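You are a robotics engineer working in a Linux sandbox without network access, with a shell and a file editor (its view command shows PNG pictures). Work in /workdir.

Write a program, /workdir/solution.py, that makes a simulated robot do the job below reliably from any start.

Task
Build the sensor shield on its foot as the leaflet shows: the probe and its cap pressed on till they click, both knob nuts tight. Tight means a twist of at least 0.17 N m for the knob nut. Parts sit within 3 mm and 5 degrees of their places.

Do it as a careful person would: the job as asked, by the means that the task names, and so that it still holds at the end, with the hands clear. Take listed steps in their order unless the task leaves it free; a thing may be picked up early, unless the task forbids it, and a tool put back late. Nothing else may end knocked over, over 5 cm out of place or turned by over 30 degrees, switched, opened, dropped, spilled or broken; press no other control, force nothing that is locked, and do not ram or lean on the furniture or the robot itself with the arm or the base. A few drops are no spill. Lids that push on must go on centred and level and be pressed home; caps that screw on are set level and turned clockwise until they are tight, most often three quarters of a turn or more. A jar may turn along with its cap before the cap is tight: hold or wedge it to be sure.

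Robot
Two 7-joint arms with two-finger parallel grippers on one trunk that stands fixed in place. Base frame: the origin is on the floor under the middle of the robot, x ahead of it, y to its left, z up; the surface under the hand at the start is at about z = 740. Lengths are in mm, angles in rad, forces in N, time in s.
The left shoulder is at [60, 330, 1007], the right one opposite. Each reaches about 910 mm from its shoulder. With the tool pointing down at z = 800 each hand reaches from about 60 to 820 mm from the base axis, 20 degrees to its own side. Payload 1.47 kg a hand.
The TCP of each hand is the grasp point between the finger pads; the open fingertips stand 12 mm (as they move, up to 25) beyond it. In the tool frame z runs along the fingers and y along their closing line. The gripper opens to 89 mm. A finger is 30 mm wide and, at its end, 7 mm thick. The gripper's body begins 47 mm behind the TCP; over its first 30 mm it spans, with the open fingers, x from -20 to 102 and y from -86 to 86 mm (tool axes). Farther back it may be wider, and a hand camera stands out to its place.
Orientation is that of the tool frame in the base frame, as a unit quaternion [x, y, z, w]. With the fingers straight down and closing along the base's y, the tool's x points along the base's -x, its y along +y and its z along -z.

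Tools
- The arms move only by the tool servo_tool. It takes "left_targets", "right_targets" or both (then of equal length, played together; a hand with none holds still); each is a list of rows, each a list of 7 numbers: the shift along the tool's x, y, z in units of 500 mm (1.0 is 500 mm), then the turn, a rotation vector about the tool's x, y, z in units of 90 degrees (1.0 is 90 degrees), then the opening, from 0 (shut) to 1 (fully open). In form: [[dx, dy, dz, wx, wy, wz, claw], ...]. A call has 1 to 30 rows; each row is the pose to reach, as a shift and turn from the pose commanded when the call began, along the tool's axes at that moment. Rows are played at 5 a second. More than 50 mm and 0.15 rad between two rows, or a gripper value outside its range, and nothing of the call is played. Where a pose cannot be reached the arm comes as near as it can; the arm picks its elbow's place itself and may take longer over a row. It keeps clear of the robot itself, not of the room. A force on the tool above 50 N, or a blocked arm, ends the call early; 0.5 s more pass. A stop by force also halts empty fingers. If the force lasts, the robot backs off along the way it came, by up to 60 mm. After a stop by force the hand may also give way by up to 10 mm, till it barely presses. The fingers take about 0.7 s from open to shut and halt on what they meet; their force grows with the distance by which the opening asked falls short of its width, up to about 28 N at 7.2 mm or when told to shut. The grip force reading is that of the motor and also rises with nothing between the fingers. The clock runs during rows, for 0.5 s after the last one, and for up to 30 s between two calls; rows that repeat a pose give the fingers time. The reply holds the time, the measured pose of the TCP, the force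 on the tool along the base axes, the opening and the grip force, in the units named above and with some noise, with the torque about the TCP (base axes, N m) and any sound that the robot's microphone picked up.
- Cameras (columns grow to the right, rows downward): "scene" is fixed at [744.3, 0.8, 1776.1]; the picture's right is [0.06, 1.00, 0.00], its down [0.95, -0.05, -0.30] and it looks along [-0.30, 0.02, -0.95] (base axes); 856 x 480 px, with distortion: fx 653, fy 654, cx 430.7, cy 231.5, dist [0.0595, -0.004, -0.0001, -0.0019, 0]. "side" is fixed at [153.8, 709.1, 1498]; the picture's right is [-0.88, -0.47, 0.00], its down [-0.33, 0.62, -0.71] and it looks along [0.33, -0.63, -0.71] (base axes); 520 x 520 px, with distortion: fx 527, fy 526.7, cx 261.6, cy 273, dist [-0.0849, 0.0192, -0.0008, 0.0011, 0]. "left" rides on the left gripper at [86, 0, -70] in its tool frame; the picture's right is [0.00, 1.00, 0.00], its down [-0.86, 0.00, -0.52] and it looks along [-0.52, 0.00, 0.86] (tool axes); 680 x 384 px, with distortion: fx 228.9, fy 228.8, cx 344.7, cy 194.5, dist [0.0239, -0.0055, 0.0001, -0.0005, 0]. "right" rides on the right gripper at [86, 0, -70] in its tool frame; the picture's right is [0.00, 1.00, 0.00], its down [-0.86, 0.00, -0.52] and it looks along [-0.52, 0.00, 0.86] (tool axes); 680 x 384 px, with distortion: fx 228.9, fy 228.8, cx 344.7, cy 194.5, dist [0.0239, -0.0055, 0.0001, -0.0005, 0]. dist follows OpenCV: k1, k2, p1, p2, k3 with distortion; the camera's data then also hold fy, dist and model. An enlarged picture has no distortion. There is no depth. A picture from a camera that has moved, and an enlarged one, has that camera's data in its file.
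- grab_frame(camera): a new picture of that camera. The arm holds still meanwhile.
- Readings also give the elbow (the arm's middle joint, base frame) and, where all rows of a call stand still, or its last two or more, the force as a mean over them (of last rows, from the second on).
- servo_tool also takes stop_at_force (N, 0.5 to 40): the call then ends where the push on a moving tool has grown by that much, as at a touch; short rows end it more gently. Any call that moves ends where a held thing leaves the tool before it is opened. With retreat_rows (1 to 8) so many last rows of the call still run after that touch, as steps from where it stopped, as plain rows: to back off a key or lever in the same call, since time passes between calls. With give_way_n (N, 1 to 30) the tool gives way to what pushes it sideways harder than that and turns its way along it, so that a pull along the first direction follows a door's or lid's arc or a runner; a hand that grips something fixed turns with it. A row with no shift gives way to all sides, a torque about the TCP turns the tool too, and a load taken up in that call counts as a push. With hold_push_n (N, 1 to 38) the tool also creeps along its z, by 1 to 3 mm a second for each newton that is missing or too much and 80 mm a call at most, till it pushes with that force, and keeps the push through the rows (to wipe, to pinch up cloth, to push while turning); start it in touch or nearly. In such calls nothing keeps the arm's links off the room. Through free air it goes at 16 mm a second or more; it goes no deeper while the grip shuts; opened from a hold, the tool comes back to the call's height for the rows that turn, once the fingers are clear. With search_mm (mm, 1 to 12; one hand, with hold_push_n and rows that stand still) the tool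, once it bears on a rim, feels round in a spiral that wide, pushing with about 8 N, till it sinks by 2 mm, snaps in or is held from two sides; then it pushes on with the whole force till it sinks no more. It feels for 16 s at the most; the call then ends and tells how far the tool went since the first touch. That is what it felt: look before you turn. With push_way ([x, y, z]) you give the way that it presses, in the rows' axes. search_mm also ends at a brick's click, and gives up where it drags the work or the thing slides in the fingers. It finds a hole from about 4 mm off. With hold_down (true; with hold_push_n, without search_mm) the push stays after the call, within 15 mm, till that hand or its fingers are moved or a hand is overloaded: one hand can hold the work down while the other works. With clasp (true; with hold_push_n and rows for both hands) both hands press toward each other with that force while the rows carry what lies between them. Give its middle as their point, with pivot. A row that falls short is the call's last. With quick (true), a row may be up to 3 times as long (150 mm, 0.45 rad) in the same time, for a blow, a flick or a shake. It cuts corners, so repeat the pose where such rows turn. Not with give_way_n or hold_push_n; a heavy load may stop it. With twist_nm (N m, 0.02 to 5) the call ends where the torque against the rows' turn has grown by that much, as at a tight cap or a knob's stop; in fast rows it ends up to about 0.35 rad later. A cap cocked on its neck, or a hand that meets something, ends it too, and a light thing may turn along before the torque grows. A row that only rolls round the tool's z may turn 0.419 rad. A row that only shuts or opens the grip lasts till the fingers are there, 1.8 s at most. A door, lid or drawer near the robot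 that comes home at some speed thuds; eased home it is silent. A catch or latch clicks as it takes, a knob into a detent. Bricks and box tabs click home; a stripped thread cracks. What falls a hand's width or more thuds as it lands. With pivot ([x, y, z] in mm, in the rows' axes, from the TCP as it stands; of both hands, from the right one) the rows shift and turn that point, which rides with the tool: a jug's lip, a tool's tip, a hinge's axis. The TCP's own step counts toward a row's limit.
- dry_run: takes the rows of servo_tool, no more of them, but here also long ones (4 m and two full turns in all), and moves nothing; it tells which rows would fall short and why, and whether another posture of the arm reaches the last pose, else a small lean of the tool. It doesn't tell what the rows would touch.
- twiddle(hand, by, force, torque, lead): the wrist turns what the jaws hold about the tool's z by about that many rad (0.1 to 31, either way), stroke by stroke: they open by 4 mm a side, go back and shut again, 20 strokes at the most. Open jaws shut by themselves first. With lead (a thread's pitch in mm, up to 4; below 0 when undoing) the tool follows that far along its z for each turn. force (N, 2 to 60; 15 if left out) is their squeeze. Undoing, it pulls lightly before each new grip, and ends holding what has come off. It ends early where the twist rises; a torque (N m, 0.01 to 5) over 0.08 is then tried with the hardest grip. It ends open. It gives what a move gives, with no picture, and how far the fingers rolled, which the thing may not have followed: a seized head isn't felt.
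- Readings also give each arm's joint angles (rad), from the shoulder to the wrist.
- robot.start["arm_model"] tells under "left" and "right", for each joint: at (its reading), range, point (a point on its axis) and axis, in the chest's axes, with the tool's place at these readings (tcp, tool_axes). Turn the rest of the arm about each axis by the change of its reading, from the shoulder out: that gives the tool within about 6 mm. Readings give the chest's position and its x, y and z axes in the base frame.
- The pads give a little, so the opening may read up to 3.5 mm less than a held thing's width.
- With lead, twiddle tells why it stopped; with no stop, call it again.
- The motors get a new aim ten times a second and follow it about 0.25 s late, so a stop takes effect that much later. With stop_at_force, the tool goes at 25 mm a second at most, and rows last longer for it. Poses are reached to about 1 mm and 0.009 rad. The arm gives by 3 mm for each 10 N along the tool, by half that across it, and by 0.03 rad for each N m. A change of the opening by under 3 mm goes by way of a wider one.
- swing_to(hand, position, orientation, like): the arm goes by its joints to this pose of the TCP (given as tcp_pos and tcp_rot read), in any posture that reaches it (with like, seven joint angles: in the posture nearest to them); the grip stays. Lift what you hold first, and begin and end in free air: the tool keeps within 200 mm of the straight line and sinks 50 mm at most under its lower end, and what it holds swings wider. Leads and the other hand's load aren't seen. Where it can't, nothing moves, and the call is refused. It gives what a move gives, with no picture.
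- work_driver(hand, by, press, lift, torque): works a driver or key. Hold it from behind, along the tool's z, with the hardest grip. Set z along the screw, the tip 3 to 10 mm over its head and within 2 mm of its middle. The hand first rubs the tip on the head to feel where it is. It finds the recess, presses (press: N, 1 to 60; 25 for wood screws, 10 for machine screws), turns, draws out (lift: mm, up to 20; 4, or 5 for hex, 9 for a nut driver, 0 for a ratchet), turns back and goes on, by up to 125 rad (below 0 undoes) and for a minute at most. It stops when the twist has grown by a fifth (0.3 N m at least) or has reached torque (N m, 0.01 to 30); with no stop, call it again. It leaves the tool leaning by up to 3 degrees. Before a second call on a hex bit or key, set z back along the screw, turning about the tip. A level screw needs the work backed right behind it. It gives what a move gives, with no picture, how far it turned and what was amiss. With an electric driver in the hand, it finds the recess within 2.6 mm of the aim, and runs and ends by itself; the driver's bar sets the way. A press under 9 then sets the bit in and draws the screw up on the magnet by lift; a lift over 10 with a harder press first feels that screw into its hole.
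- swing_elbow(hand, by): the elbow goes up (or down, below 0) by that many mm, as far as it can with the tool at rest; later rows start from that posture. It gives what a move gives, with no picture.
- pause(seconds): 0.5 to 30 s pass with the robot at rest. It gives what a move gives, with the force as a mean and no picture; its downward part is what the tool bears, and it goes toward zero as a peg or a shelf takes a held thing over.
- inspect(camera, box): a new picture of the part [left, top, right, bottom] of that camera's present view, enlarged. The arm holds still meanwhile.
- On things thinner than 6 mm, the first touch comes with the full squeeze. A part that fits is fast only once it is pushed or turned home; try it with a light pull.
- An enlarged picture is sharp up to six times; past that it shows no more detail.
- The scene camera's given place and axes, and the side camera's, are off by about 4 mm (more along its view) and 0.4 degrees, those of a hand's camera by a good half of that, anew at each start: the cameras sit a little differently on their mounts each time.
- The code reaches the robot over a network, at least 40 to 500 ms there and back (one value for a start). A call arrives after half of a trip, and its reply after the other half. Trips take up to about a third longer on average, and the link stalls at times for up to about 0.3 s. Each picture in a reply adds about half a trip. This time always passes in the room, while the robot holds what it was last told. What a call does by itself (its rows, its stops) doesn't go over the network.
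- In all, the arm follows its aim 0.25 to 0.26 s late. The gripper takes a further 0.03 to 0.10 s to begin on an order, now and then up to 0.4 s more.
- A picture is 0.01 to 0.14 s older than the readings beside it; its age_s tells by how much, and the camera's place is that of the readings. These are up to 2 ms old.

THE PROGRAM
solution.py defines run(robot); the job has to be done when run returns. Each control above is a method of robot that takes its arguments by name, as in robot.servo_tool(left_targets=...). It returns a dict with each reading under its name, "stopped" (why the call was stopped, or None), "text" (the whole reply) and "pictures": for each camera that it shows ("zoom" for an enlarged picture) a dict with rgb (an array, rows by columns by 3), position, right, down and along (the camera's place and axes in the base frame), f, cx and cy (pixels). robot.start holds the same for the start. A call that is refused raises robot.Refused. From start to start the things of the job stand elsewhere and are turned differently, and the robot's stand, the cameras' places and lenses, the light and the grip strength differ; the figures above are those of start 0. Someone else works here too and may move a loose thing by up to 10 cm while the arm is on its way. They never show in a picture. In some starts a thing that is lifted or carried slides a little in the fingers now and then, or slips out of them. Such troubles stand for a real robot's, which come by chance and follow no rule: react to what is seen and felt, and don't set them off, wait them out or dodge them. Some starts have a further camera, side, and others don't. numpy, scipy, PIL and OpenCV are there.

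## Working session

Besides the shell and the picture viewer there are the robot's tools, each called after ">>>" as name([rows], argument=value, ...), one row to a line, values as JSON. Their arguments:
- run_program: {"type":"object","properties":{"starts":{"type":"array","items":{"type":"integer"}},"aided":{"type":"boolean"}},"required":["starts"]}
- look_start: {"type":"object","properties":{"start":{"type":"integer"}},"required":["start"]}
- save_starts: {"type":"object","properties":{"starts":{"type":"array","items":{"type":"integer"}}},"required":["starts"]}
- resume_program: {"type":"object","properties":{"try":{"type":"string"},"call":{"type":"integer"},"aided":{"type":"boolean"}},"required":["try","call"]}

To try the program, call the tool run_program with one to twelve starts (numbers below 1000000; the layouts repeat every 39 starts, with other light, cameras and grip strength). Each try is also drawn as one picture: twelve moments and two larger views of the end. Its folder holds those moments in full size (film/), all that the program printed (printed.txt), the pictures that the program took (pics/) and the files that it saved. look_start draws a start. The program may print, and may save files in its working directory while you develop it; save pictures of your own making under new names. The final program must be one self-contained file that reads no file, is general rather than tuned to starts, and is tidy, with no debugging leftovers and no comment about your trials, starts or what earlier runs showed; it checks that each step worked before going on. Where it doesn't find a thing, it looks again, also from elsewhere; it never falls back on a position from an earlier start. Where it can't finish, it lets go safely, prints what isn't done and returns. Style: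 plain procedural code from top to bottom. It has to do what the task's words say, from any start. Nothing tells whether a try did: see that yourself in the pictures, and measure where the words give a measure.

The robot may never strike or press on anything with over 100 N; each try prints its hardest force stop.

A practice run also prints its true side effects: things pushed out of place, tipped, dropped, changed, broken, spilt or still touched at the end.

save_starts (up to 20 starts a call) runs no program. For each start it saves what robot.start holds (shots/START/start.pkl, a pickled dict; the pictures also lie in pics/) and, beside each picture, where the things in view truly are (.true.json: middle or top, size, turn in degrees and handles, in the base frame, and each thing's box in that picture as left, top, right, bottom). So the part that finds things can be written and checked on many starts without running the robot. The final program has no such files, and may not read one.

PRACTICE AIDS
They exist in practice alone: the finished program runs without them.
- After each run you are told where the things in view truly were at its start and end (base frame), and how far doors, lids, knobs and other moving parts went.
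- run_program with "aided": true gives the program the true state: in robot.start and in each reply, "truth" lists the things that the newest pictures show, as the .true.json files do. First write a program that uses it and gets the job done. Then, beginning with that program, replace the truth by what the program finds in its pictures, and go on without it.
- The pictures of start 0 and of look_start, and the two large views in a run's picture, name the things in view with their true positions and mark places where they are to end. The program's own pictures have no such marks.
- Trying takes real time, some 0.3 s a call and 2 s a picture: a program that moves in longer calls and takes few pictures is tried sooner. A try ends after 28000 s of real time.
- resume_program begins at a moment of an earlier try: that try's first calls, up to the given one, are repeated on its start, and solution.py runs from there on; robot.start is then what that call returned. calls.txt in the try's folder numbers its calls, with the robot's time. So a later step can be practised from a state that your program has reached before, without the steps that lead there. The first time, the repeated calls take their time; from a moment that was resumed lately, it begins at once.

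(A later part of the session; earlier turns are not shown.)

```bash
cd /workdir; cat dev/p4_plan.py
```

```text
# ---------------------------------------------------------------- choosing how to take and to put a part

# For each kind: the band of heights that the pads may take, its width, and the fingertips' height when it stands.
GRIPS = {
    "spacer": (0.0, 16.0, 14.0, 3.0),
    "nut": (3.8, 18.0, 23.0, 7.0),
    "probe": (0.0, 26.0, 16.0, 11.0),
    "cap": (0.0, 27.0, 18.8, 9.0),
    "ring": (14.0, 24.0, 50.0, 15.5),
    "roof": (14.0, 26.0, 16.0, 15.5),
}
RELEASE = 7.0


def in_tool(part, place, axes):
    return dict(part, base=(part["base"] - place) @ axes, axes=axes.T @ part["axes"])


def in_room(held, place, axes):
    return dict(held, base=place + axes @ held["base"], axes=axes @ held["axes"])


def tool_pose(held, goal):
    """The tool's pose that puts a held part in a given pose."""
    axes = goal["axes"] @ held["axes"].T
    return goal["base"] - axes @ held["base"], axes


def grip_middle(part):
    low, high = GRIPS[part["kind"]][:2]
    return part["base"] + part["axes"][:, 2] * (low + high) / 2


def by_the_ends(held):
    return abs(held["axes"][1, 2]) > 0.7


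def grip_width(held):
    return length(held["kind"]) if by_the_ends(held) else GRIPS[held["kind"]][2]


def bite(held):
    """A measure, in square mm, of how much of a part lies well within the pads."""
    low, high = GRIPS[held["kind"]][:2]
    points = np.arange(low + 0.25, high, 0.5)[:, None] * UP
    if by_the_ends(held):
        points = 5 * np.array([heading(angle) for angle in range(0, 360, 15)])
    x, _, z = (held["base"] + points @ held["axes"].T).T
    return float(np.clip(np.minimum(15 - abs(x), fingertip(grip_width(held)) - z), 0, 5).sum() / 2)


def ways_to_take(part):
    """Yaws, tilts, offsets and spare openings of the hand, each after its cost, the plainest first."""
    kind, own_yaw = part["kind"], bearing(part["axes"][:, 0 if on_end(part) else 2])
    if kind in LARGE:
        yaws = [(abs(skew) / 30, own_yaw + skew + half) for skew in (0, -12, 12, -24, 24) for half in (0, 180)]
    elif on_end(part):
        yaws = [(0, yaw) for yaw in range(0, 360, 15)]
    else:
        yaws = [(0, own_yaw), (0, own_yaw + 180)] + [(2, own_yaw + 90), (2, own_yaw - 90)] * (kind in ("spacer", "nut"))
    offsets = (0, -4, 4, -8, 8, -11, 11) if on_end(part) else range(-18, 19, 2)
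    return sorted((cost + abs(tilt) / 20 + abs(offset) / 8 + (spare < 10), yaw, tilt, offset, spare) for cost, yaw in yaws
                  for tilt in (0, -10, 10, -20, 20, -30, 30, 45, 60) for offset in offsets for spare in (10, 5))


def misgivings(take):
    """A cost for each earlier failure of much the same grasp."""
    return sum(2.5 for place, axes in world["failed"]
               if np.linalg.norm(place - take["place"]) < 20 and np.linalg.norm(turn_between(axes, take["axes"])) < 0.3)


def grasp(part, maps, yaw, tilt, offset, spare):
    """The tool's pose for one way to take a part, as low as is wanted and there is room for; or None."""
    axes = attitude(yaw, tilt)
    width = grip_width(in_tool(part, np.zeros(3), axes))
    corners = np.array([[-15, 0, fingertip(width)], [15, 0, fingertip(width)]]) @ axes.T
    edge = corners[0] + (corners[1] - corners[0]) * (0.5 - 0.4 * np.clip(tilt / 20, -1, 1))
    place = grip_middle(part) + heading(yaw) * offset - edge
    place[2] = bottom(part) + (GRIPS[part["kind"]][3] if upright(part) else 1.2) - corners[:, 2].min()
    points = np.vstack([hand_points(round(width)), hand_points(round(width + spare))])
    place[2] += max(0.0, 1.0 - headroom(maps[0], points, place, axes))
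    held = in_tool(part, place, axes)
    if bite(held) < 12:
        return None
    cost = 70 / bite(held) + 1.5 * (headroom(maps[1], points, place, axes) < 0) + 15 * max(0.0, 0.27 - part["rating"])
    take = {"part": part, "place": place, "axes": axes, "width": width + spare, "held": held}
    return dict(take, cost=cost + misgivings(take))


def lookout(take, maps):
    """A place for the tool, short of a grasp, from where the camera has a clear view of the part; or None."""
    axes, target = take["axes"], middle(take["part"]) + 8 * UP
    place = target - axes[:, 2] * (70 + 0.5 * radius(take["part"]["kind"]) + length(take["part"]["kind"]) / 2)
    points = hand_points(round(take["width"]))
    place[2] += max(0.0, 20 - headroom(np.maximum(maps[1], target[2]), points, place, axes))
    line = np.linspace(target, place + axes @ CAMERA_PLACE, 60)[8:]
    return place if (line[:, 2] > maps[0][cells(line)]).all() else None


def way_to_put(held, goal, maps):
    """The tool's lowest pose over a goal, and its cost; or None where the hand has no room."""
    place, axes = tool_pose(held, goal)
    if abs(axes[2, 1]) > 0.1 or axes[2, 2] > 0.1 or axes[2, 0] < -0.8:
        return None
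    if goal["how"] == "screw" and (axes[2, 2] > -0.999 or abs(held["base"][0]) > 1.5):
        return None
    points = np.vstack([hand_points(round(grip_width(held))), hand_points(round(grip_width(held) + RELEASE))])
    short = max(0.0, 0.8 - headroom(maps[0], points, place, axes))
    if short > goal["may fall"]:
        return None
    cramped = headroom(maps[1], points, place + short * UP, axes) < -0.5
    hidden = goal["how"] == "press" and abs(axes[:, 1] @ world["built"][0]["axes"][:, 0]) < 0.2
    level = max(0.0, 0.4 + axes[2, 2])
    return {"goal": goal, "put place": place + short * UP, "put axes": axes,
            "put cost": short / (20 if goal["how"] == "thread" else 3) + 1.5 * cramped + 0.7 * hidden + 2.5 * level}


def best_move(part, goals, bound=14.0):
    """The cheapest way for one hand to take a part and put it in one of some poses, if any is under a bound."""
    maps, best = height_map(part), None
    put_maps = [maps[0], height_map(part, *[rod for rod in world["rods"] if overlap(rod, goals[0])])[1]]
    hands = [hand for hand in HANDS if all(
        np.linalg.norm((middle(thing) - shoulder(hand))[:2]) < 900 for thing in (part, goals[0]))]
    puts = {}
    for cost, *way in ways_to_take(part):
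        if cost + 1 >= bound:
            break
        take = grasp(part, maps, *way)
        if take is None or cost + take["cost"] >= bound:
            continue
        key = np.r_[take["held"]["axes"][:, 2], grip_middle(take["held"])].round(2).tobytes()
        if key not in puts or part["kind"] in LARGE or goals[0]["how"] == "rest":
            puts[key] = sorted(filter(None, (way_to_put(take["held"], goal, put_maps) for goal in goals)), key=lambda put: put["put cost"])
        if not puts[key] or cost + take["cost"] + puts[key][0]["put cost"] >= bound:
            continue
        take["lookout"] = lookout(take, maps)
        for hand in hands if take["lookout"] is not None else ():
            joints = posture(hand, take["place"], take["axes"])
            if joints is None or posture(hand, take["lookout"], take["axes"]) is None:
                continue
            start = cost + take["cost"] + 0.7 * world[hand]["parked"] + 0.2 * min(2.0, abs(joints - joint_angles(hand)).max())
            for put in puts[key]:
                if start + put["put cost"] >= bound:
                    break
                if hand not in put:
                    over = put["put place"] + UP * max(put["goal"]["entry"] + 15, 40)
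                    put[hand] = None if posture(hand, over, put["put axes"]) is None else posture(hand, put["put place"], put["put axes"])
                total = np.inf if put[hand] is None else start + put["put cost"] + 0.25 * abs(put[hand] - joints).max()
                if total < bound:
                    best, bound = {**take, **put, "hand": hand, "total": total, "way": way, "goals": goals}, total - 0.05
    return best and dict(best, goal=dict(best["goal"], axes=best["put axes"] @ best["held"]["axes"]))


def aim_at(part, how, entry=0.0, may_fall=0.0):
    """A goal: a part's pose, how it gets there, from what height it is guided, and how far it may slide by itself."""
    return dict(part, **{"how": how, "entry": entry, "may fall": may_fall}, rating=1.0)


def turned(goal, step=15):
    return [dict(goal, axes=turn(np.radians(yaw) * UP) @ goal["axes"]) for yaw in range(0, 360, step)]


def free_spots(part):
    """Bare places on the mat with room for a part and the fingers, the handiest first."""
    bare = cv2.distanceTransform((world["mat"] & (height_map(part)[0] <= MAT_Z)).astype(np.uint8), cv2.DIST_L2, 3)[::5, ::5]
    points, foot = plane(MAT_Z, 5), world["built"][0]["base"]
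    need = radius(part["kind"]) + (2 if part["kind"] in LARGE else 14)
    reach = np.max([np.linalg.norm((points - shoulder(hand))[..., :2], axis=-1) for hand in HANDS], axis=0)
    merit = (np.minimum(bare, need + 25) + 0.4 * np.minimum(np.linalg.norm(points - foot, axis=-1), 150)
             - 0.3 * np.maximum(reach - 640, 0) - 0.03 * np.linalg.norm(points - middle(part), axis=-1))
    merit[bare < need] = -np.inf
    spots = []
    while len(spots) < 5 and merit.max() > -np.inf:
        spots.append(points[np.unravel_index(merit.argmax(), merit.shape)].astype(float))
        merit[np.linalg.norm(points - spots[-1], axis=-1) < 60] = -np.inf
    return spots


def stance(part):
    """1 for a part that stands upright, 0 for one that lies, -1 for one that stands on its head."""
    return int(np.sign(part["axes"][2, 2])) * on_end(part)


def rests(kind, spot, stand):
    """Poses in which a part can be set down on a spot, in a given stance."""
    part = moved(standing(kind, spot), np.r_[0, 0, 0, np.pi * (stand < 0), 0, 0]) if stand else lying(kind, spot + radius(kind) * UP, 0)
    return [aim_at(moved(part, np.r_[0, 0, 0, np.radians(yaw) * UP]), "rest", may_fall=3.0 if stand else 1.0)
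            for yaw in range(0, 360, 30)]


def with_part_at(part, pose, plan):
    """What a plan gives once a part has been moved to another pose."""
    parts = world["parts"]
    world["parts"] = [other for other in parts if other is not part] + [pose]
    result = plan(pose)
    world["parts"] = parts
    return result


def relay_move(part, goals):
    """A move to a free spot from where the part is easier to take on: a nut is stood up, other parts keep their lie."""
    kind = part["kind"]
    for spot in free_spots(part):
        if upright(part) or kind == "nut":
            poses = rests(kind, spot, 1)
            fit_poses = poses if kind in LARGE else poses[:1]
            ready = [pose for pose in fit_poses if with_part_at(part, pose, lambda pose: best_move(pose, goals, 6.0))]
            move = ready and best_move(part, ready if kind in LARGE else poses)
            if move:
                return move
    for spot in [] if upright(part) else free_spots(part):
        onward = rests(kind, spot, 1) if kind == "nut" else goals
        ready = [pose for pose in rests(kind, spot, 0) if with_part_at(part, pose, lambda pose: best_move(pose, onward, 9.0))]
        move = ready and best_move(part, ready)
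        if move:
            return move
    for spot in free_spots(part)[:2] if stance(part) < 0 else []:
        move = best_move(part, rests(kind, spot, -1))
        if move:
            return move
    return None


def next_move(parts, goals):
    """The best move for one of some parts: straight to the goal, by way of a free spot, or a neighbour out of the way."""
    best = None
    for part in parts:
        best = best_move(part, goals, best["total"] - 0.1 if best else 9.0) or best
    for part in [] if best else parts:
        best = best or relay_move(part, goals) or best_move(part, goals)
    for part in [] if best else parts:
        for other in world["parts"]:
            gap = np.linalg.norm(middle(other) - middle(part)) - radius(other["kind"]) - radius(part["kind"])
            if other is not part and gap < 25:
                for spot in free_spots(other)[:2]:
                    best = best or best_move(other, rests(other["kind"], spot, stance(other)))
    return best


# ---------------------------------------------------------------- the leaflet's steps

PITCH = 18.4


def steps(foot):
    """The parts in the leaflet's order, each as the poses in which it may end."""
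    base, yaw = foot["base"], bearing(foot["axes"][:, 0])
    rod_tops = [rod["base"] for rod in rods(foot)]
    plan = [("the probe", turned(aim_at(standing("probe", base + 16 * UP), "press", 7.0))),
            ("the cap", turned(aim_at(standing("cap", base + 43 * UP), "press", 20.0)))]
    for level in range(5):
        seat = 16 + level * PITCH
        for top in rod_tops:
            spacer = standing("spacer", top + (seat - ROD_TOP) * UP)
            plan.append((f"a spacer of level {level + 1}", turned(aim_at(spacer, "thread", ROD_TOP - seat, ROD_TOP - seat - 13))))
        plate = standing("ring" if level < 4 else "roof", base + (seat + 4) * UP, yaw)
        plan.append((f"ring {level + 1}" if level < 4 else "the roof", turned(aim_at(plate, "thread", ROD_TOP - seat - 16, 4.0), 180)))
    for top in rod_tops:
        nut = standing("nut", top + (16 + 5 * PITCH - ROD_TOP) * UP)
        plan.append(("a knob nut", turned(aim_at(nut, "screw", ROD_TOP - 16 - 5 * PITCH))))
    return plan
```

```bash
cd /workdir; head -330 dev/p5_work.py
```

```text
# ---------------------------------------------------------------- keeping track of the loose parts

KIT = {"probe": 1, "cap": 1, "spacer": 10, "ring": 4, "roof": 1, "nut": 2}


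def in_plain_view(view, part, heights):
    """Whether neither the picture's edge, nor the fingers, nor a taller thing hides some of a part."""
    points = outline(part, view["position"])[0]
    line = np.linspace(middle(part), view["position"], 80)
    line = line[np.linalg.norm((line - middle(part))[:, :2], axis=1) > radius(part["kind"]) + length(part["kind"]) / 2 + 4]
    return bool(in_sight(view, points).mean() > 0.95 and past_fingers(view, points).mean() > 0.75
                and (line[:, 2] > heights[cells(line)]).all())


def update_parts(view):
    """Bring the list of loose parts up to date with what a view shows."""
    heights = height_map()[0]
    plain, hidden, glimpsed = [], [], []
    for part in loose_parts(view):
        (plain if in_plain_view(view, part, heights) else glimpsed).append(part)
    for part in world["parts"]:
        if in_plain_view(view, part, heights):
            plain.append(refitted(view, part))
        else:
            hidden.append(part)
    plain = sorted((part for part in plain if part["rating"] > 0.15), key=lambda part: -part["rating"])
    world["parts"] = distinct(plain + hidden + [part for part in glimpsed if part["rating"] > 0.3])


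def forget(part):
    world["parts"] = [other for other in world["parts"] if not overlap(other, part)]


def tally(kind):
    return sum(part["kind"] == kind and part["rating"] > 0.2 for part in world["parts"] + world["built"][1:])


def missing(kind):
    return tally(kind) < KIT[kind]


def search_for(kind, hand, point):
    """Look round a point for a part that is not where it was, then over the whole table."""
    for view in overview_and_details(hand, point):
        update_parts(view)
    if missing(kind):
        take_stock(survey(overview_and_details))


def look_closely(move):
    """Look at a move's part from close by; gives the part as it shows there, or None."""
    hand, part = move["hand"], move["part"]
    make_way_for(hand)
    try:
        travel(hand, move["lookout"], move["axes"])
    except Trouble as trouble:
        print(f"Choosing another way to the {part['kind']}: {trouble}.")
        world["failed"].append((move["place"], move["axes"]))
        return None
    view = look_at(hand, bulk(part), radius(part["kind"]) + 35)
    readings = [refitted(view, part)] + [other for other in find_parts(view) if overlap(other, part)]
    if part["kind"] not in LARGE:
        readings.append(small_part(view, project(view, bulk(part)), part["kind"]))
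    seen = max(readings, key=lambda reading: reading["rating"])
    update_parts(view)
    forget(part)
    if seen["rating"] > 0.16:
        forget(seen)
        world["parts"].append(seen)
    return seen if seen["rating"] > 0.16 and seen["kind"] == part["kind"] else None


def line_up(goals):
    """Choose the next move, and look at its part until the picture bears the choice out."""
    kind, move, surveys = goals[0]["kind"], None, 0
    for _ in range(12):
        move = move or next_move([part for part in world["parts"] if part["kind"] == kind], goals)
        if move is None:
            if surveys == 2:
                break
            surveys += 1
            take_stock(survey(overview_and_details))
            continue
        last, part = move, look_closely(move)
        move = part and best_move(part, last["goals"], last["total"] + 3)
        if part is None and missing(last["part"]["kind"]):
            search_for(last["part"]["kind"], last["hand"], middle(last["part"]))
        if move and move["hand"] == last["hand"] and np.linalg.norm(turn_between(move["axes"], last["axes"])) < 0.6:
            return move
    raise Trouble(f"no {kind} is found that a hand can take")


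# ---------------------------------------------------------------- keeping track of the foot

def rod_marks():
    """What shows where each rod is: its tip, or the nut on it."""
    return [next((part for part in world["built"] if part["kind"] == "nut" and overlap(part, rod)), rod) for rod in world["rods"]]


def carried(part, old, new, angle):
    """A part after a level move that takes one point to another and turns by an angle about it."""
    spin = turn(np.radians(angle) * UP)
    return dict(part, base=old + (new - old) * [1, 1, 0] + spin @ (part["base"] - old), axes=spin @ part["axes"])


def shift_foot(old, new, angle):
    """Note that the foot has moved, with all that is on it or on its way there."""
    for name in ("built", "rods"):
        world[name] = [carried(part, old, new, angle) for part in world[name]]
    for arm in (world[hand] for hand in HANDS):
        if arm["goal"] and arm["goal"]["how"] != "rest":
            arm["goal"] = carried(arm["goal"], old, new, angle)


def follow_rods(view, reach):
    """Note where the foot stands, if a view shows both its rods near where they were."""
    seen = [scan(view, mark, reach, 0.025) for mark in rod_marks()]
    old, new = (np.array([mark["base"] for mark in marks]) for marks in (rod_marks(), seen))
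    if min(mark["score"] for mark in seen) < 0.18 or abs(np.linalg.norm((new[0] - new[1])[:2]) - 2 * ROD_SPAN) > 1.0:
        return False
    shift_foot(old.mean(0), new.mean(0), (bearing(new[0] - new[1]) - bearing(old[0] - old[1]) + 180) % 360 - 180)
    return True


def find_tower(hand):
    """Find the foot anew from well above, by the uppermost large part on it and by the rods."""
    steps = np.mgrid[-120:121:3, -120:121:3].reshape(2, -1).T
    moves = np.column_stack([steps, np.zeros((len(steps), 4))])
    for shift in (0, -110, 110):
        top = [part for part in world["built"] if part["kind"] in LARGE][-1]
        view = overview(hand, top["base"] + [0, shift, 0])
        values, shares, _ = evidence(view, top, moves, 5)
        places = distinct([moved(top, move) for move in moves[np.argsort(-(values @ shares))[:200]]])[:3]
        guesses = [(fit(view, place, level_moves(3))["base"], angle) for place in places for angle in range(-90, 90, 4)]
        base, angle = max(guesses, key=lambda guess: sum(
            fit(view, carried(mark, top["base"], *guess), level_moves(2), 2)["score"] for mark in rod_marks()))
        shift_foot(top["base"], base, angle)
        if follow_rods(view, 3):
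            return
        shift_foot(base, top["base"], -angle)
    raise Trouble("the rods are not in sight")


def shows_rods(hand, place, axes):
    """Whether the camera would see both rods well, past the fingers and what they hold."""
    view, held = view_from(hand, place, axes), world[hand]["held"]
    points = np.vstack([middle(mark) + (radius(mark["kind"]) + 6) * np.vstack([np.eye(3), -np.eye(3)]) for mark in rod_marks()])
    if held and silhouette(view, in_room(held, place, axes))[tuple(np.clip(project(view, points), 0, [679, 383]).astype(int).T[::-1])].any():
        return False
    return bool(in_sight(view, points).all() and past_fingers(view, points).all() and unit(view["position"] - points)[:, 2].min() > 0.6)


def rod_lookouts(hand, place, axes):
    """Free poses near a given one from which the camera sees both rods, the nearest first."""
    heights, points = height_map()[1], riding_points(hand)
    for distance, rise, angle in itertools.product((0, 35, 70, 105, 135), (0, 40), range(0, 360, 45)):
        spot = place + distance * heading(angle) + rise * UP
        if ((distance or not angle) and shows_rods(hand, spot, axes) and headroom(heights, points, spot, axes) > 15
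                and posture(hand, spot, axes) is not None):
            yield spot, axes


def look_at_rods(hand, poses):
    """Whether a look from near one of some poses, or else from over the foot, shows the rods near where they were."""
    over = world["built"][0]["base"] + (ROD_TOP + 75) * UP
    poses = poses + [(over, attitude(bearing(over - shoulder(hand)) + yaw)) for yaw in (0, 70, -70)]
    lookouts = (lookout for pose in poses for lookout in itertools.islice(rod_lookouts(hand, *pose), 0, 4, 3))
    for place, axes in itertools.islice(lookouts, 3):
        travel(hand, place, axes)
        if follow_rods(look_at(hand, [middle(mark) for mark in rod_marks()], 18), 5):
            return True
    return False


def check_foot(hand, place, axes):
    """See where the foot now stands, from near a pose over it."""
    if not look_at_rods(hand, [(place, axes)]):
        find_tower(hand)
        if not look_at_rods(hand, []):
            raise Trouble("the rods do not show from close by")


# ---------------------------------------------------------------- taking a part

def glide(hand, place, axes, width=None):
    """A short straight move, raised where something is in the way, with the fingers going to a width."""
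    heights, points = height_map()[1], np.vstack([riding_points(hand), hand_points(round(width or opening(hand)))])
    start, start_axes = tool(hand)
    spin = turn_between(start_axes, axes)
    if np.linalg.norm(spin) > 0.7 or np.linalg.norm((place - start)[:2]) > 170 or not within_reach(hand, place, axes):
        travel(hand, place, axes)
    else:
        way = [(start + share * (place - start), turn(share * spin) @ start_axes) for share in np.linspace(0, 1, 20)]
        rise = 5 - min(headroom(heights, points, *pose) for pose in way)
        if rise > 0:
            travel(hand, place, axes)
    if slide(hand, place, axes, width, rest=2)["stopped"]:
        raise Trouble(f"the {hand} hand was stopped on its way")


def squared_up(held):
    """A part as the flat pads leave it: midway between them, with its axis along them or across."""
    axis = held["axes"][:, 2]
    wanted = unit(axis * ([0, 1, 0] if by_the_ends(held) else [1, 0, 1]))
    held = moved(held, np.r_[0, 0, 0, np.cross(axis, wanted)])
    return dict(held, base=held["base"] - middle(held) * [0, 1, 0])


def holds(hand):
    held = world[hand]["held"]
    return held is not None and -3.5 < opening(hand) - grip_width(held) < 1.5


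def seen_in_hand(view, held, spread):
    """How a view shows the held part; spread says how far it may have shifted along each of the base's axes."""
    part, side = in_room(held, *view["tool"]), view["tool"][1][:, 1]
    across = np.cross(side, unit(middle(part) - view["position"]))
    shifts = [np.r_[2.5 * max(spread) * across, 0, 0, 0], np.r_[0.8 * side, 0, 0, 0]]
    seen = fit(view, part, shifts, pull=0.2)
    tipped = fit(view, seen, shifts + [np.r_[0, 0, 0, 0.35 * side]], pull=0.2)
    if tipped["score"] > 1.15 * seen["score"] + 0.03:
        seen = tipped
    if seen["kind"] in LARGE:
        seen = turned_to_holes(view, seen)
    ray, shift = unit(middle(seen) - view["position"]) / spread, (middle(seen) - middle(part)) / spread
    return in_tool(moved(seen, np.r_[-(shift @ ray) / (ray @ ray) * ray * spread, 0, 0, 0]), *view["tool"])


def pick_up(move):
    hand, part, place, axes = move["hand"], move["part"], move["place"], move["axes"]
    points = np.vstack([hand_points(round(opening(hand))), hand_points(round(move["width"]))])
    over = place + UP * max(0.0, 7 - headroom(height_map()[1], points, place, axes))
    glide(hand, over, axes, move["width"])
    settle(hand, over, axes, 0.7)
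    if not nudge(hand, place - over, stop_at_force=5)["stopped"]:
        settle(hand, place, axes, 1.0)
    if tool(hand)[0][2] > place[2] + 2.5:
        raise Trouble(f"the fingers met something on their way to the {part['kind']}")
    slide(hand, width=0)
    view = look_at(hand, outline(part, tool(hand)[0] + axes @ CAMERA_PLACE)[0], 6)
    forget(part)
    world[hand]["held"] = seen_in_hand(view, squared_up(in_tool(part, *tool(hand))), np.array([1.2, 1.2, 0.2]))
    if holds(hand):
        nudge(hand, 20 * UP)
    if not holds(hand):
        raise Trouble(f"the {part['kind']} is not between the fingers")


# ---------------------------------------------------------------- putting a part

# Where to aim in turn, in mm along and across the pads, when a part does not go on.
TRIES = ((0, 0), (0, 0), (1.3, 0), (-1.3, 0), (0, 1.3), (0, -1.3), (2.6, 0), (-2.6, 0))


def held_part(hand):
    return in_room(world[hand]["held"], *tool(hand))


def height_over(hand):
    """How far the held part is above its goal."""
    return float(middle(held_part(hand))[2] - middle(world[hand]["goal"])[2])


def over_goal(hand, height):
    place, axes = tool_pose(world[hand]["held"], world[hand]["goal"])
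    return place + height * UP, axes


def lower(hand, height, force, step=1.5):
    """Bring the held part down to a height over its goal, in short rows, so that a touch ends the move gently."""
    return nudge(hand, (height - height_over(hand)) * UP, stop_at_force=force, step=step)


def check_grip(hand):
    if not holds(hand):
        raise Trouble(f"the {world[hand]['held']['kind']} has left the fingers")


def take_aim(hand, offset=np.zeros(3)):
    """See how the part sits in the fingers, and bring it to just over where its goal begins to guide it."""
    arm = world[hand]
    check_grip(hand)
    view = look_at(hand, outline(held_part(hand), view_from(hand, *tool(hand))["position"])[0], 8)
    arm["held"] = seen_in_hand(view, arm["held"], np.array([0.4, 0.4, 3.0]))
    place, axes = over_goal(hand, arm["goal"]["entry"] + 3)
    lenient = dict(arm["goal"], **{"may fall": arm["goal"]["may fall"] + 2})
    if not within_reach(hand, place, axes) or not way_to_put(arm["held"], lenient, height_map()):
        raise Trouble(f"the {arm['held']['kind']} has shifted too far in the fingers")
    slide(hand, place + offset, axes, stop_at_force=5)
    settle(hand, place + offset, axes, 0.35)


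def peck(hand, height, depth, force):
    """Lower the held part over a rod, towards a height; where it bears on the tip, lift it and try a little to one side."""
    arm = world[hand]
    side = tool(hand)[1][:, 1]
    for ahead, aside in TRIES:
        take_aim(hand, ahead * np.cross(side, UP) + aside * side)
        lower(hand, height, force)
        check_grip(hand)
        excess = height_over(hand) - arm["goal"]["entry"]
        if excess < -depth:
            return
        ray = middle(held_part(hand)) - view_from(hand, *tool(hand))["position"]
        arm["held"] = in_tool(moved(held_part(hand), np.r_[-ray / ray[2] * (excess - np.clip(excess, -3, 0.5)), 0, 0, 0]), *tool(hand))
        nudge(hand, 22 * UP)
        check_foot(hand, *tool(hand))
        glide(hand, *over_goal(hand, arm["goal"]["entry"] + 12))
    raise Trouble(f"the {arm['held']['kind']} does not go over the rod")


def yielding(hand, rise):
    """Move the tool up or down a little, giving way to what pushes it sideways; gives the upward force on it."""
    force = np.array(world[hand + "_wrist_force"]) * [1, 1, 0]
    nudge(hand, 0.3 * (force - np.clip(force, -0.4, 0.4)) + rise * UP, rest=2)
    return world[hand + "_wrist_force"][2]


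def push_home(hand, clicks):
    """Push straight down till so many catches have clicked, then ease off without pulling; tells whether they hold."""
    for _ in range(24):
        force = yielding(hand, -1.2)
        if force > (9 if world["clicks"] >= clicks else 22):
            break
    for _ in range(10):
        if force > 5:
            force = yielding(hand, min(2.5, force / 3))
    return world["clicks"] >= clicks
```

```bash
cd /workdir; tail -n +331 dev/p5_work.py; cat dev/dbg.py dev/off.py
```

```text
def feel_down(hand):
    """Let the held part find its way down to its seat under a light push; tells whether it got near."""
    for _ in range(3):
        if height_over(hand) > 3.5:
            lower(hand, 2, 4, 1.0)
    if height_over(hand) > 3.5 and world["clicks"] < 1:
        slide(hand, rest=4, hold_push_n=12, search_mm=3, push_way=(-tool(hand)[1][2]).tolist())
    for _ in range(8):
        if height_over(hand) > 3.5 and yielding(hand, -1.2) > 7:
            break
    check_grip(hand)
    return height_over(hand) < 5


def press_on(hand):
    """Press the held part on till it clicks."""
    arm, clicks = world[hand], len(world["built"])
    side = tool(hand)[1][:, 1]
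    for ahead, aside in TRIES[:6]:
        take_aim(hand, ahead * np.cross(side, UP) + aside * side)
        if feel_down(hand) and (push_home(hand, clicks) or push_home(hand, clicks)):
            return
        lower(hand, ROD_TOP + MAT_Z + 20 - arm["goal"]["base"][2], 25)
        check_foot(hand, *tool(hand))
        glide(hand, *over_goal(hand, arm["goal"]["entry"] + 12))
    raise Trouble(f"the {arm['held']['kind']} does not click home")


def thread_on(hand):
    """Lower the held part over the rods as far as the hand has room."""
    arm = world[hand]

    def lowest():
        way = way_to_put(arm["held"], dict(arm["goal"], **{"may fall": np.inf}), height_map())
        return way["put place"][2] - over_goal(hand, 0)[0][2] if way else arm["goal"]["may fall"]

    peck(hand, max(lowest(), arm["goal"]["entry"] - 11), 7, 10)
    for _ in range(3):
        if height_over(hand) > lowest() + 1.5:
            lower(hand, lowest(), 8, 4.0)
    if height_over(hand) > arm["goal"]["may fall"] + 4:
        raise Trouble(f"the {arm['held']['kind']} sticks on the rod")


def twiddle(hand, angle):
    reply = call("twiddle", hand=hand, by=angle, force=15.0, torque=0.07 if angle > 0 else 0.4, lead=float(np.sign(angle)))
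    world[hand]["aim"] = reading(hand)
    world[hand]["claw"] = 0.0 if holds(hand) else opening(hand) / FULL_OPENING
    return reply


def screw_on(hand):
    """Set the held nut on its rod and run it down to the roof; one that binds or does not take comes off again."""
    arm, rolled = world[hand], 0.0
    peck(hand, arm["goal"]["entry"] - 7, 1.8, 7)
    for _ in range(6):
        reply = twiddle(hand, 22.0)
        rolled += reply.get("fingers rolled", 0.0)
        if "twist" in (reply["stopped"] or "") and rolled > 20:
            return
        if reply["stopped"] or rolled > 65:
            break
    for _ in range(4):
        if twiddle(hand, -22.0)["stopped"] or holds(hand):
            break
    raise Trouble("the nut does not run down")


def set_down(hand):
    check_grip(hand)
    lower(hand, -3, 3)


def let_go(hand):
    """Open the fingers a little and go straight up, clear of everything."""
    arm = world[hand]
    width = (grip_width(arm["held"]) if arm["held"] else opening(hand)) + RELEASE
    slide(hand, width=max(width, opening(hand)), rest=1)
    arm["held"] = arm["goal"] = None
    nudge(hand, UP * max(20.0, 25 - headroom(height_map()[1], hand_points(round(width)), *tool(hand))), step=30)


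def shows_in_place(hand, goal):
    view = look_at(hand, middle(goal), radius(goal["kind"]) + 20)
    seen = fit(view, goal, level_moves(2) + [[0, 0, 2.5, 0, 0, 0]])
    apart = np.linalg.norm(project(view, middle(seen)) - project(view, middle(goal))) * pixel_size(view, middle(goal))
    return seen["score"] > 0.25 and apart < 2.5


def sits_right(hand, goal):
    """Whether a picture, from here or else from further up, shows a part in its place."""
    if shows_in_place(hand, goal):
        return True
    slide(hand, width=FULL_OPENING)
    check_foot(hand, *tool(hand))
    return shows_in_place(hand, world["built"][-1])


def put(hand, goal):
    arm = world[hand]
    arm["goal"] = goal
    if goal["how"] == "rest":
        travel(hand, *over_goal(hand, 15))
    else:
        check_foot(hand, *over_goal(hand, max(goal["entry"], MAT_Z + ROD_TOP - goal["base"][2]) + 20))
        glide(hand, *over_goal(hand, goal["entry"] + 12))
    {"press": press_on, "thread": thread_on, "screw": screw_on, "rest": set_down}[goal["how"]](hand)
    goal = arm["goal"]
    world["parts" if goal["how"] == "rest" else "built"].append(goal)
    let_go(hand)
    if goal["how"] != "rest" and not sits_right(hand, goal):
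        take_stock(survey(overview_and_details))
        if tally(goal["kind"]) > KIT[goal["kind"]]:
            world["built"].pop()
            raise Trouble(f"the {goal['kind']} has fallen off")
        world["unseen"].append(goal["kind"])


def rest_for(hand):
    """Poses on free spots in which the hand can set down what it holds, the best first."""
    part, maps = held_part(hand), height_map()
    ways = [way_to_put(world[hand]["held"], goal, maps) for spot in free_spots(part)
            for stand in (1, 0, -1) for goal in rests(part["kind"], spot, stand)]
    ways = sorted(filter(None, ways), key=lambda way: way["put cost"])
    return (way["goal"] for way in ways if posture(hand, way["put place"], way["put axes"]) is not None)


def free_hand(hand):
    """Set down what a hand still holds, on a free spot or else where it is, and lift the hand clear."""
    if holds(hand):
        nudge(hand, UP * max(0.0, MAT_Z + ROD_TOP + 15 - bottom(held_part(hand))), step=20)
        for goal in itertools.islice(rest_for(hand), 0, 9, 3):
            try:
                return put(hand, goal)
            except Trouble as trouble:
                print(f"Setting the {goal['kind']} down another way: {trouble}.")
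            if not holds(hand):
                break
    if holds(hand):
        nudge(hand, UP * (TABLE_Z - bottom(held_part(hand))), stop_at_force=4, step=15)
    if not world[hand]["parked"]:
        let_go(hand)


def do_step(index):
    """Bring one part to its place, by way of a free spot if need be."""
    for _ in range(8):
        if len(world["built"]) > index + 1:
            return
        name, goals = steps(world["built"][0])[index]
        move = line_up(goals)
        try:
            pick_up(move)
            put(move["hand"], move["goal"])
        except Trouble as trouble:
            print(f"Trying {name} again: {trouble}.")
            world["failed"].append((move["place"], move["axes"]))
            where = tool(move["hand"])[0]
            free_hand(move["hand"])
            search_for(move["part"]["kind"], move["hand"], where)
    if len(world["built"]) <= index + 1:
        raise Trouble(f"{name} does not get to its place")


# ---------------------------------------------------------------- going over what is built

def come_over(index, height, width):
    """Bring a hand, fingers down and across the rods' line, to a height over a part on the foot; gives the hand."""
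    place, yaw = world["built"][index]["base"] + height * UP, bearing(world["built"][0]["axes"][:, 0])
    for hand, skew, half in itertools.product(sorted(HANDS, key=lambda hand: world[hand]["parked"]), (0, 30, -30), (0, 180)):
        poses = [(place + rise * UP, attitude(yaw + skew + half - spin)) for rise, spin in ((30, 0), (-25, 0), (-25, 80))]
        if all(posture(hand, *pose) is not None for pose in poses):
            make_way_for(hand)
            check_foot(hand, *poses[0])
            place = world["built"][index]["base"] + height * UP
            glide(hand, place, poses[0][1], width)
            settle(hand, place, poses[0][1], 0.5)
            return hand
    raise Trouble(f"no hand reaches the {world['built'][index]['kind']}")


def keep_cap_home():
    """If the probe or its cap was heard to pop out, press on the cap with shut fingers till they click again."""
    kinds = [part["kind"] for part in world["built"]]
    if "cap" in kinds and world["clicks"] < 2 and "roof" not in kinds:
        hand = come_over(kinds.index("cap"), length("cap") + fingertip(0) + 8, 0.1)
        nudge(hand, -8 * UP, stop_at_force=4, step=1.5)
        push_home(hand, 2)
        let_go(hand)


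def turn_nut(hand, angle, **options):
    """Turn the held nut clockwise, pushing down so that the foot stays put; gives the reply."""
    rows = [[0, 0, 0, 0, 0, row * 0.04, 0] for row in [0] * 7 + list(range(1, int(angle / (0.04 * np.pi / 2)) + 1))]
    reply = call("servo_tool", **{hand + "_targets": rows}, hold_push_n=12, **options)
    world[hand]["aim"] = reading(hand)
    return reply


def tighten(index):
    """Turn a nut that is run down till the wrist feels more than the twist asked for, and then a little more."""
    for twist in (0.26, 0.26, 0.24, 0.22, 0.21, 0.2):
        hand = come_over(index, GRIPS["nut"][3] + fingertip(GRIPS["nut"][2]) + 20, GRIPS["nut"][2] + 10)
        nudge(hand, -20 * UP, stop_at_force=5)
        world[hand]["held"] = in_tool(world["built"][index], *tool(hand))
        try:
            slide(hand, width=0)
            check_grip(hand)
            tight = "torque" in (turn_nut(hand, 1.15, twist_nm=twist)["stopped"] or "")
            if tight:
                turn_nut(hand, 0.2)
                return
        finally:
            let_go(hand)
    raise Trouble("a nut does not come tight")


def with_retries(action, *arguments):
    for _ in range(2):
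        try:
            return action(*arguments)
        except Trouble as trouble:
            print(f"Trying again: {trouble}.")
    return action(*arguments)


def run(robot):
    begin(robot)
    undone = [name for name, _ in steps(standing("foot", np.zeros(3)))] + ["the tightening of the nuts"]
    try:
        with_retries(get_bearings)
        for index in range(len(undone) - 1):
            with_retries(do_step, index)
            undone.pop(0)
            with_retries(keep_cap_home)
        for index in (-1, -2, -1, -2):
            with_retries(tighten, index)
        undone.pop(0)
    except Trouble as trouble:
        print(f"Stopped: {trouble}.")
    try:
        for hand in HANDS:
            free_hand(hand)
            park(hand)
    except Trouble as trouble:
        print(f"While clearing the hands: {trouble}.")
    if world["clicks"] < 2:
        undone.append("the clicks of the probe and its cap")
    for kind in world["unseen"]:
        print(f"A {kind} was put on, but no picture showed it in its place.")
    print("Not done: " + ", ".join(undone) + "." if undone else "The sensor shield is built.")


# ==== development only
import pickle as _pk, time as _tm, traceback as _tb, sys as _sys
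_LOG=[];_CK=[];_T0=_tm.time();np.set_printoptions(suppress=True,precision=2,linewidth=200)
def say(*a):
    with open('o.txt','a') as f: print(*a,file=f)
def _short(s): return s.split('; the commanded')[0].replace('the force on the tool changed by as much as was asked','FORCE').replace('stopped in ','').replace(' (left hand)','').replace(' (right hand)','')
_call=call;_NOW=[0,0];_TR=[None]
def call(control,**k):
    try: r=_call(control,**k)
    except Trouble as e: _NOW[1]+=1;say('   !!',e);raise
    _NOW[0]=r.get('time',_NOW[0]);_NOW[1]+=1;_TR[0]=r.get('truth')
    if control!='inspect' and (r.get('stopped') or r.get('heard') or control in('twiddle','pause') or 'hold_push_n' in k):
        h=k.get('hand') or [x for x in HANDS if x+'_targets' in k or not world[x]['parked'] and control=='pause'][0]
        ex={a:b for a,b in r.items() if not a.startswith(HANDS+('chest','stop')) and a not in('pictures','text','time','truth')}
        f=_sys._getframe(1);ch=[]
        while f and len(ch)<3:
            if f.f_code.co_name not in('g','slide','nudge'): ch.append(f.f_code.co_name)
            f=f.f_back
        say('   >','<'.join(ch),_NOW,tool(h)[0].round(1),'F',r.get(h+'_wrist_force'),'T',r.get(h+'_torque'),'w',opening(h),_short(r.get('stopped') or ''),str(ex).replace('the '+h+' tool went since the first touch','went'))
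    return r
_enlarge=enlarge
def enlarge(hand,box):
    v=_enlarge(hand,box)
    f=_sys._getframe(1)
    while f.f_code.co_name in('look_at','g'): f=f.f_back
    pic={k:x for k,x in v['picture'].items() if k!='rgb'}
    _LOG.append(dict(pic=pic,jpg=cv2.imencode('.jpg',v['rgb'],[1,97])[1],tag=f.f_code.co_name,hand=hand,width=opening(hand),held=world[hand]['held'],time=_NOW[0],call=_NOW[1],
       mount=world[hand]['mount'],bias=world[hand]['bias'],built=list(world.get('built',[])),parts=list(world.get('parts',[])),truth=_TR[0]))
    return v
def _wrap(name,show):
    f=globals()[name]
    def g(*a,**k):
        c0=_NOW[1]
        try: r=f(*a,**k)
        except Trouble as e: say(' TROUBLE in',name,_NOW,e);raise
        _NOW.append(_NOW[1]-c0)
        try: t=show(r,*a,**k)
        except Exception as e: t='show failed '+repr(e)
        del _NOW[2:]
        if t is not None: say(f'{name} t{_NOW[0]:.0f} c{_NOW[1]} v{len(_LOG)-1}',t)
        return r
    globals()[name]=g
def _p(p): return 'None' if not p else f"{p['kind']}{'' if upright(p) else 'L%.0f'%bearing(p['axes'][:,2])} {middle(p).round(1)} {p.get('rating',p.get('score',0)):.2f}"
def _att(a): return f"yaw {bearing(np.cross(a[:,1],UP)):.0f} tilt {np.degrees(np.arctan2(a[2,0],-a[2,2])):.0f}"
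def _keep():
    import copy
    keep={k:copy.deepcopy(x) for k,x in world.items() if k not in('robot','pictures','mat','ground','text','truth')}
    for k in ('mat','ground'):
        if k in world: keep[k]=cv2.imencode('.png',world[k].astype(np.uint16))[1]
    keep['lens']={h:{k:x for k,x in world['pictures'][h].items() if k not in('rgb','edges','materials')} for h in HANDS}
    return keep
def _dump():
    _pk.dump(dict(log=_LOG,world=_keep(),ck=_CK),open('log.pkl','wb'));say('real',round(_tm.time()-_T0),'sim',_NOW)
def _ck(): _CK.append((_NOW[1],_keep()));return f'checkpoint {len(_CK)-1} built {len(world["built"])} real {_tm.time()-_T0:.0f}'
def _miss(h,p,a): return f"{(tool(h)[0]-p).round(1)} {(1000*turn_between(a,tool(h)[1])).round()} n{_NOW[2]}"
_wrap('calibrate',lambda r,h,V,f:f"{h} {len(V)} mount {world[h]['mount']} foot {r['base']} {bearing(r['axes'][:,0]):.2f}")
_wrap('take_stock',lambda r,V:f'{len(world["parts"])}: '+' | '.join(_p(p) for p in sorted(world['parts'],key=lambda p:p['kind'])))
_wrap('get_bearings',lambda r:_ck())
_wrap('do_step',lambda r,g:_ck()+'\n')
_wrap('look_closely',lambda r,m:f"{_p(m['part'])} -> {_p(r)} n{len(world['parts'])}")
_wrap('line_up',lambda m,g:f"{m['hand']} {_p(m['part'])} way {np.array(m['way']).round()} -> {m['goal']['how']} {_att(m['put axes'])} cost {m['total']:.1f}")
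_settle=settle
def settle(h,p,a,w):
    global nudge
    n0=nudge;tr=[(tool(h)[0]-p).round(1)]
    def nudge(*x,**k): r=n0(*x,**k);tr.append((tool(h)[0]-p).round(1));return r
    try: _settle(h,p,a,w)
    finally: nudge=n0
    say('settle',w,(1000*turn_between(a,tool(h)[1])).round(),' '.join(str(t.tolist()).replace(' ','') for t in tr))
_wrap('pick_up',lambda r,m:f"w {opening(m['hand'])} held {world[m['hand']]['held']['base'].round(1)}")
for _n in ('thread_on','press_on','screw_on','set_down','peck'): _wrap(_n,lambda r,h,*a:f"off {(held_part(h)['base']-world[h]['goal']['base']).round(1)} F {world[h+'_wrist_force']} w {opening(h)}")
_wrap('seen_in_hand',lambda r,v,h,s:f" d {(middle(r)-middle(h)).round(1)} rot {np.degrees(turn_between(h['axes'],r['axes'])).round(1)} score {r['score']:.2f} offset {world[v['hand']]['offset']}")
_wrap('shift_foot',lambda r,o,n,a:f" {(n-o)[:2]} {a:.2f} -> {world['built'][0]['base'][:2]} {bearing(world['built'][0]['axes'][:,0]):.1f}")
_wrap('follow_rods',lambda r,v,x:None if r else 'FAILED')
_wrap('sits_right',lambda r,h,g:r)
_wrap('shows_in_place',lambda r,h,g:None if r else 'NOT SEEN')
_wrap('find_tower',lambda r,h:'')
_wrap('tighten',lambda r,i:f"{i}")
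_wrap('feel_down',lambda r,h:f"{r} h {height_over(h):.1f} F {world[h+'_wrist_force']}")
_wrap('yielding',lambda r,h,x:f"{x:.1f} F {world[h+'_wrist_force']} T {world[h+'_torque']} {tool(h)[0].round(1)}")
def _room(h,way):
    H=height_map()[1];P=riding_points(h);return min(headroom(H,P,*forward(h,j)[:2]) for j in way[1:])
def _odd(r,h,g,m):
    room=_room(h,r[1]);arch=abs(r[1][12]-(r[1][0]+r[1][24])/2).max()
    if room<15 or arch>.1 or not m: return f"{h} rise {r[0]} fall {r[2]} room {room:.0f} arch {arch:.2f} may {m} from {joint_angles(h)} to {g}"
_wrap('route',_odd)
_swing=swing
def swing(h,p,a,j):
    j0=joint_angles(h);r=_swing(h,p,a,j)
    if not r or abs(joint_angles(h)-j).max()>.45: say('   swing',r,'from',j0,'like',j,'got',joint_angles(h))
    return r
_wrap('push_home',lambda r,h,c:f"{r} clicks {world['clicks']} F {world[h+'_wrist_force']} z {tool(h)[0]}")
_wrap('come_over',lambda r,i,h,w:f"{r} {i}")
_run=run;_RES=[]
def run(robot):
    try:
        if robot.start['time']<1:
            _run(robot)
            return
        _NOW[1],W=_pk.load(open(_RES[0]+'/log.pkl','rb'))['ck'][_RES[1]]
        world.update(W,robot=robot);world['mat']=cv2.imdecode(W['mat'],-1)>0;world['ground']=cv2.imdecode(W['ground'],-1).astype(np.float32)
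        world['pictures']={h:dict(W['lens'][h],rgb=np.zeros((384,680,3),np.uint8)) for h in HANDS}
        for h in HANDS: world[h].setdefault('goal',None)
        for p in world['parts']+world['built']: p.setdefault('rating',1.0)
        for i in range(len(world['built'])-1,_RES[2]): do_step(i)
        for h in HANDS: free_hand(h);park(h)
    except Exception: say(_tb.format_exc());print('EXC')
    finally: _dump()
# offline helpers
import pickle,glob,sys,json,types,time,os
for f in sorted(glob.glob('/workdir/dev/p[0-9]_*.py')): exec(compile(open(f).read(),f,'exec'))
sys.path.insert(0,'/workdir/dev');from mont import mont
np.set_printoptions(suppress=True,precision=2,linewidth=170)
def truth(s):
    T={}
    for f in glob.glob(f'/workdir/shots/{s%39}/pics/*.true.json'):
        for t in json.load(open(f))['things']: T[(t['name'],tuple(t['centre']))]=t
    return list(T.values())
def setup(s):
    rb=types.SimpleNamespace(start=pickle.load(open(f'/workdir/shots/{s%39}/start.pkl','rb')));begin(rb)
def draw(view,parts,scale=1,label=True):
    im=cv2.resize(np.ascontiguousarray(view['rgb'][...,::-1]),None,fx=scale,fy=scale,interpolation=cv2.INTER_CUBIC)
    for p in parts:
        uv=(project(view,outline(p,view['position'])[0])+.5)*scale-.5
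        for u in uv: cv2.circle(im,(int(round(u[0]*4)),int(round(u[1]*4))),3,(0,0,255),-1,shift=2)
        if label and len(uv): cv2.putText(im,f"{p['kind'][:3]}{'' if upright(p) else 'L'} {p.get('rating',p.get('score',0)):.2f}",(int(uv[:,0].mean())-25,int(uv[:,1].max())+14),0,.5,(255,255,0),1,cv2.LINE_AA)
    return im
def load(run):
    D=pickle.load(open(run+'/log.pkl','rb'));s=int(run.rstrip('/').split('start')[1]);setup(s)
    for k,x in D['world'].items():
        if k in('mat','ground'): x=cv2.imdecode(x,-1);x=x>0 if k=='mat' else x.astype(np.float32)
        world[k]=x
    V=[]
    for e in D['log']:
        pic=dict(e['pic'],rgb=cv2.imdecode(e['jpg'],1));pic.setdefault('opening',e['width']);pic.pop('edges',None);pic.pop('materials',None)
        v=mounted(e['hand'],pic);v.update({k:e[k] for k in e if k not in('pic','jpg','parts')});v['known']=e['parts'];V.append(v)
    return V
def restore(run,i):
    D=pickle.load(open(run+'/log.pkl','rb'));setup(int(run.split('start')[1]));W=D['ck'][i][1]
    world.update(W);world['mat']=cv2.imdecode(W['mat'],-1)>0;world['ground']=cv2.imdecode(W['ground'],-1).astype(np.float32)
    world['pictures']={h:dict(W['lens'][h],rgb=np.zeros((384,680,3),np.uint8)) for h in HANDS}
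```

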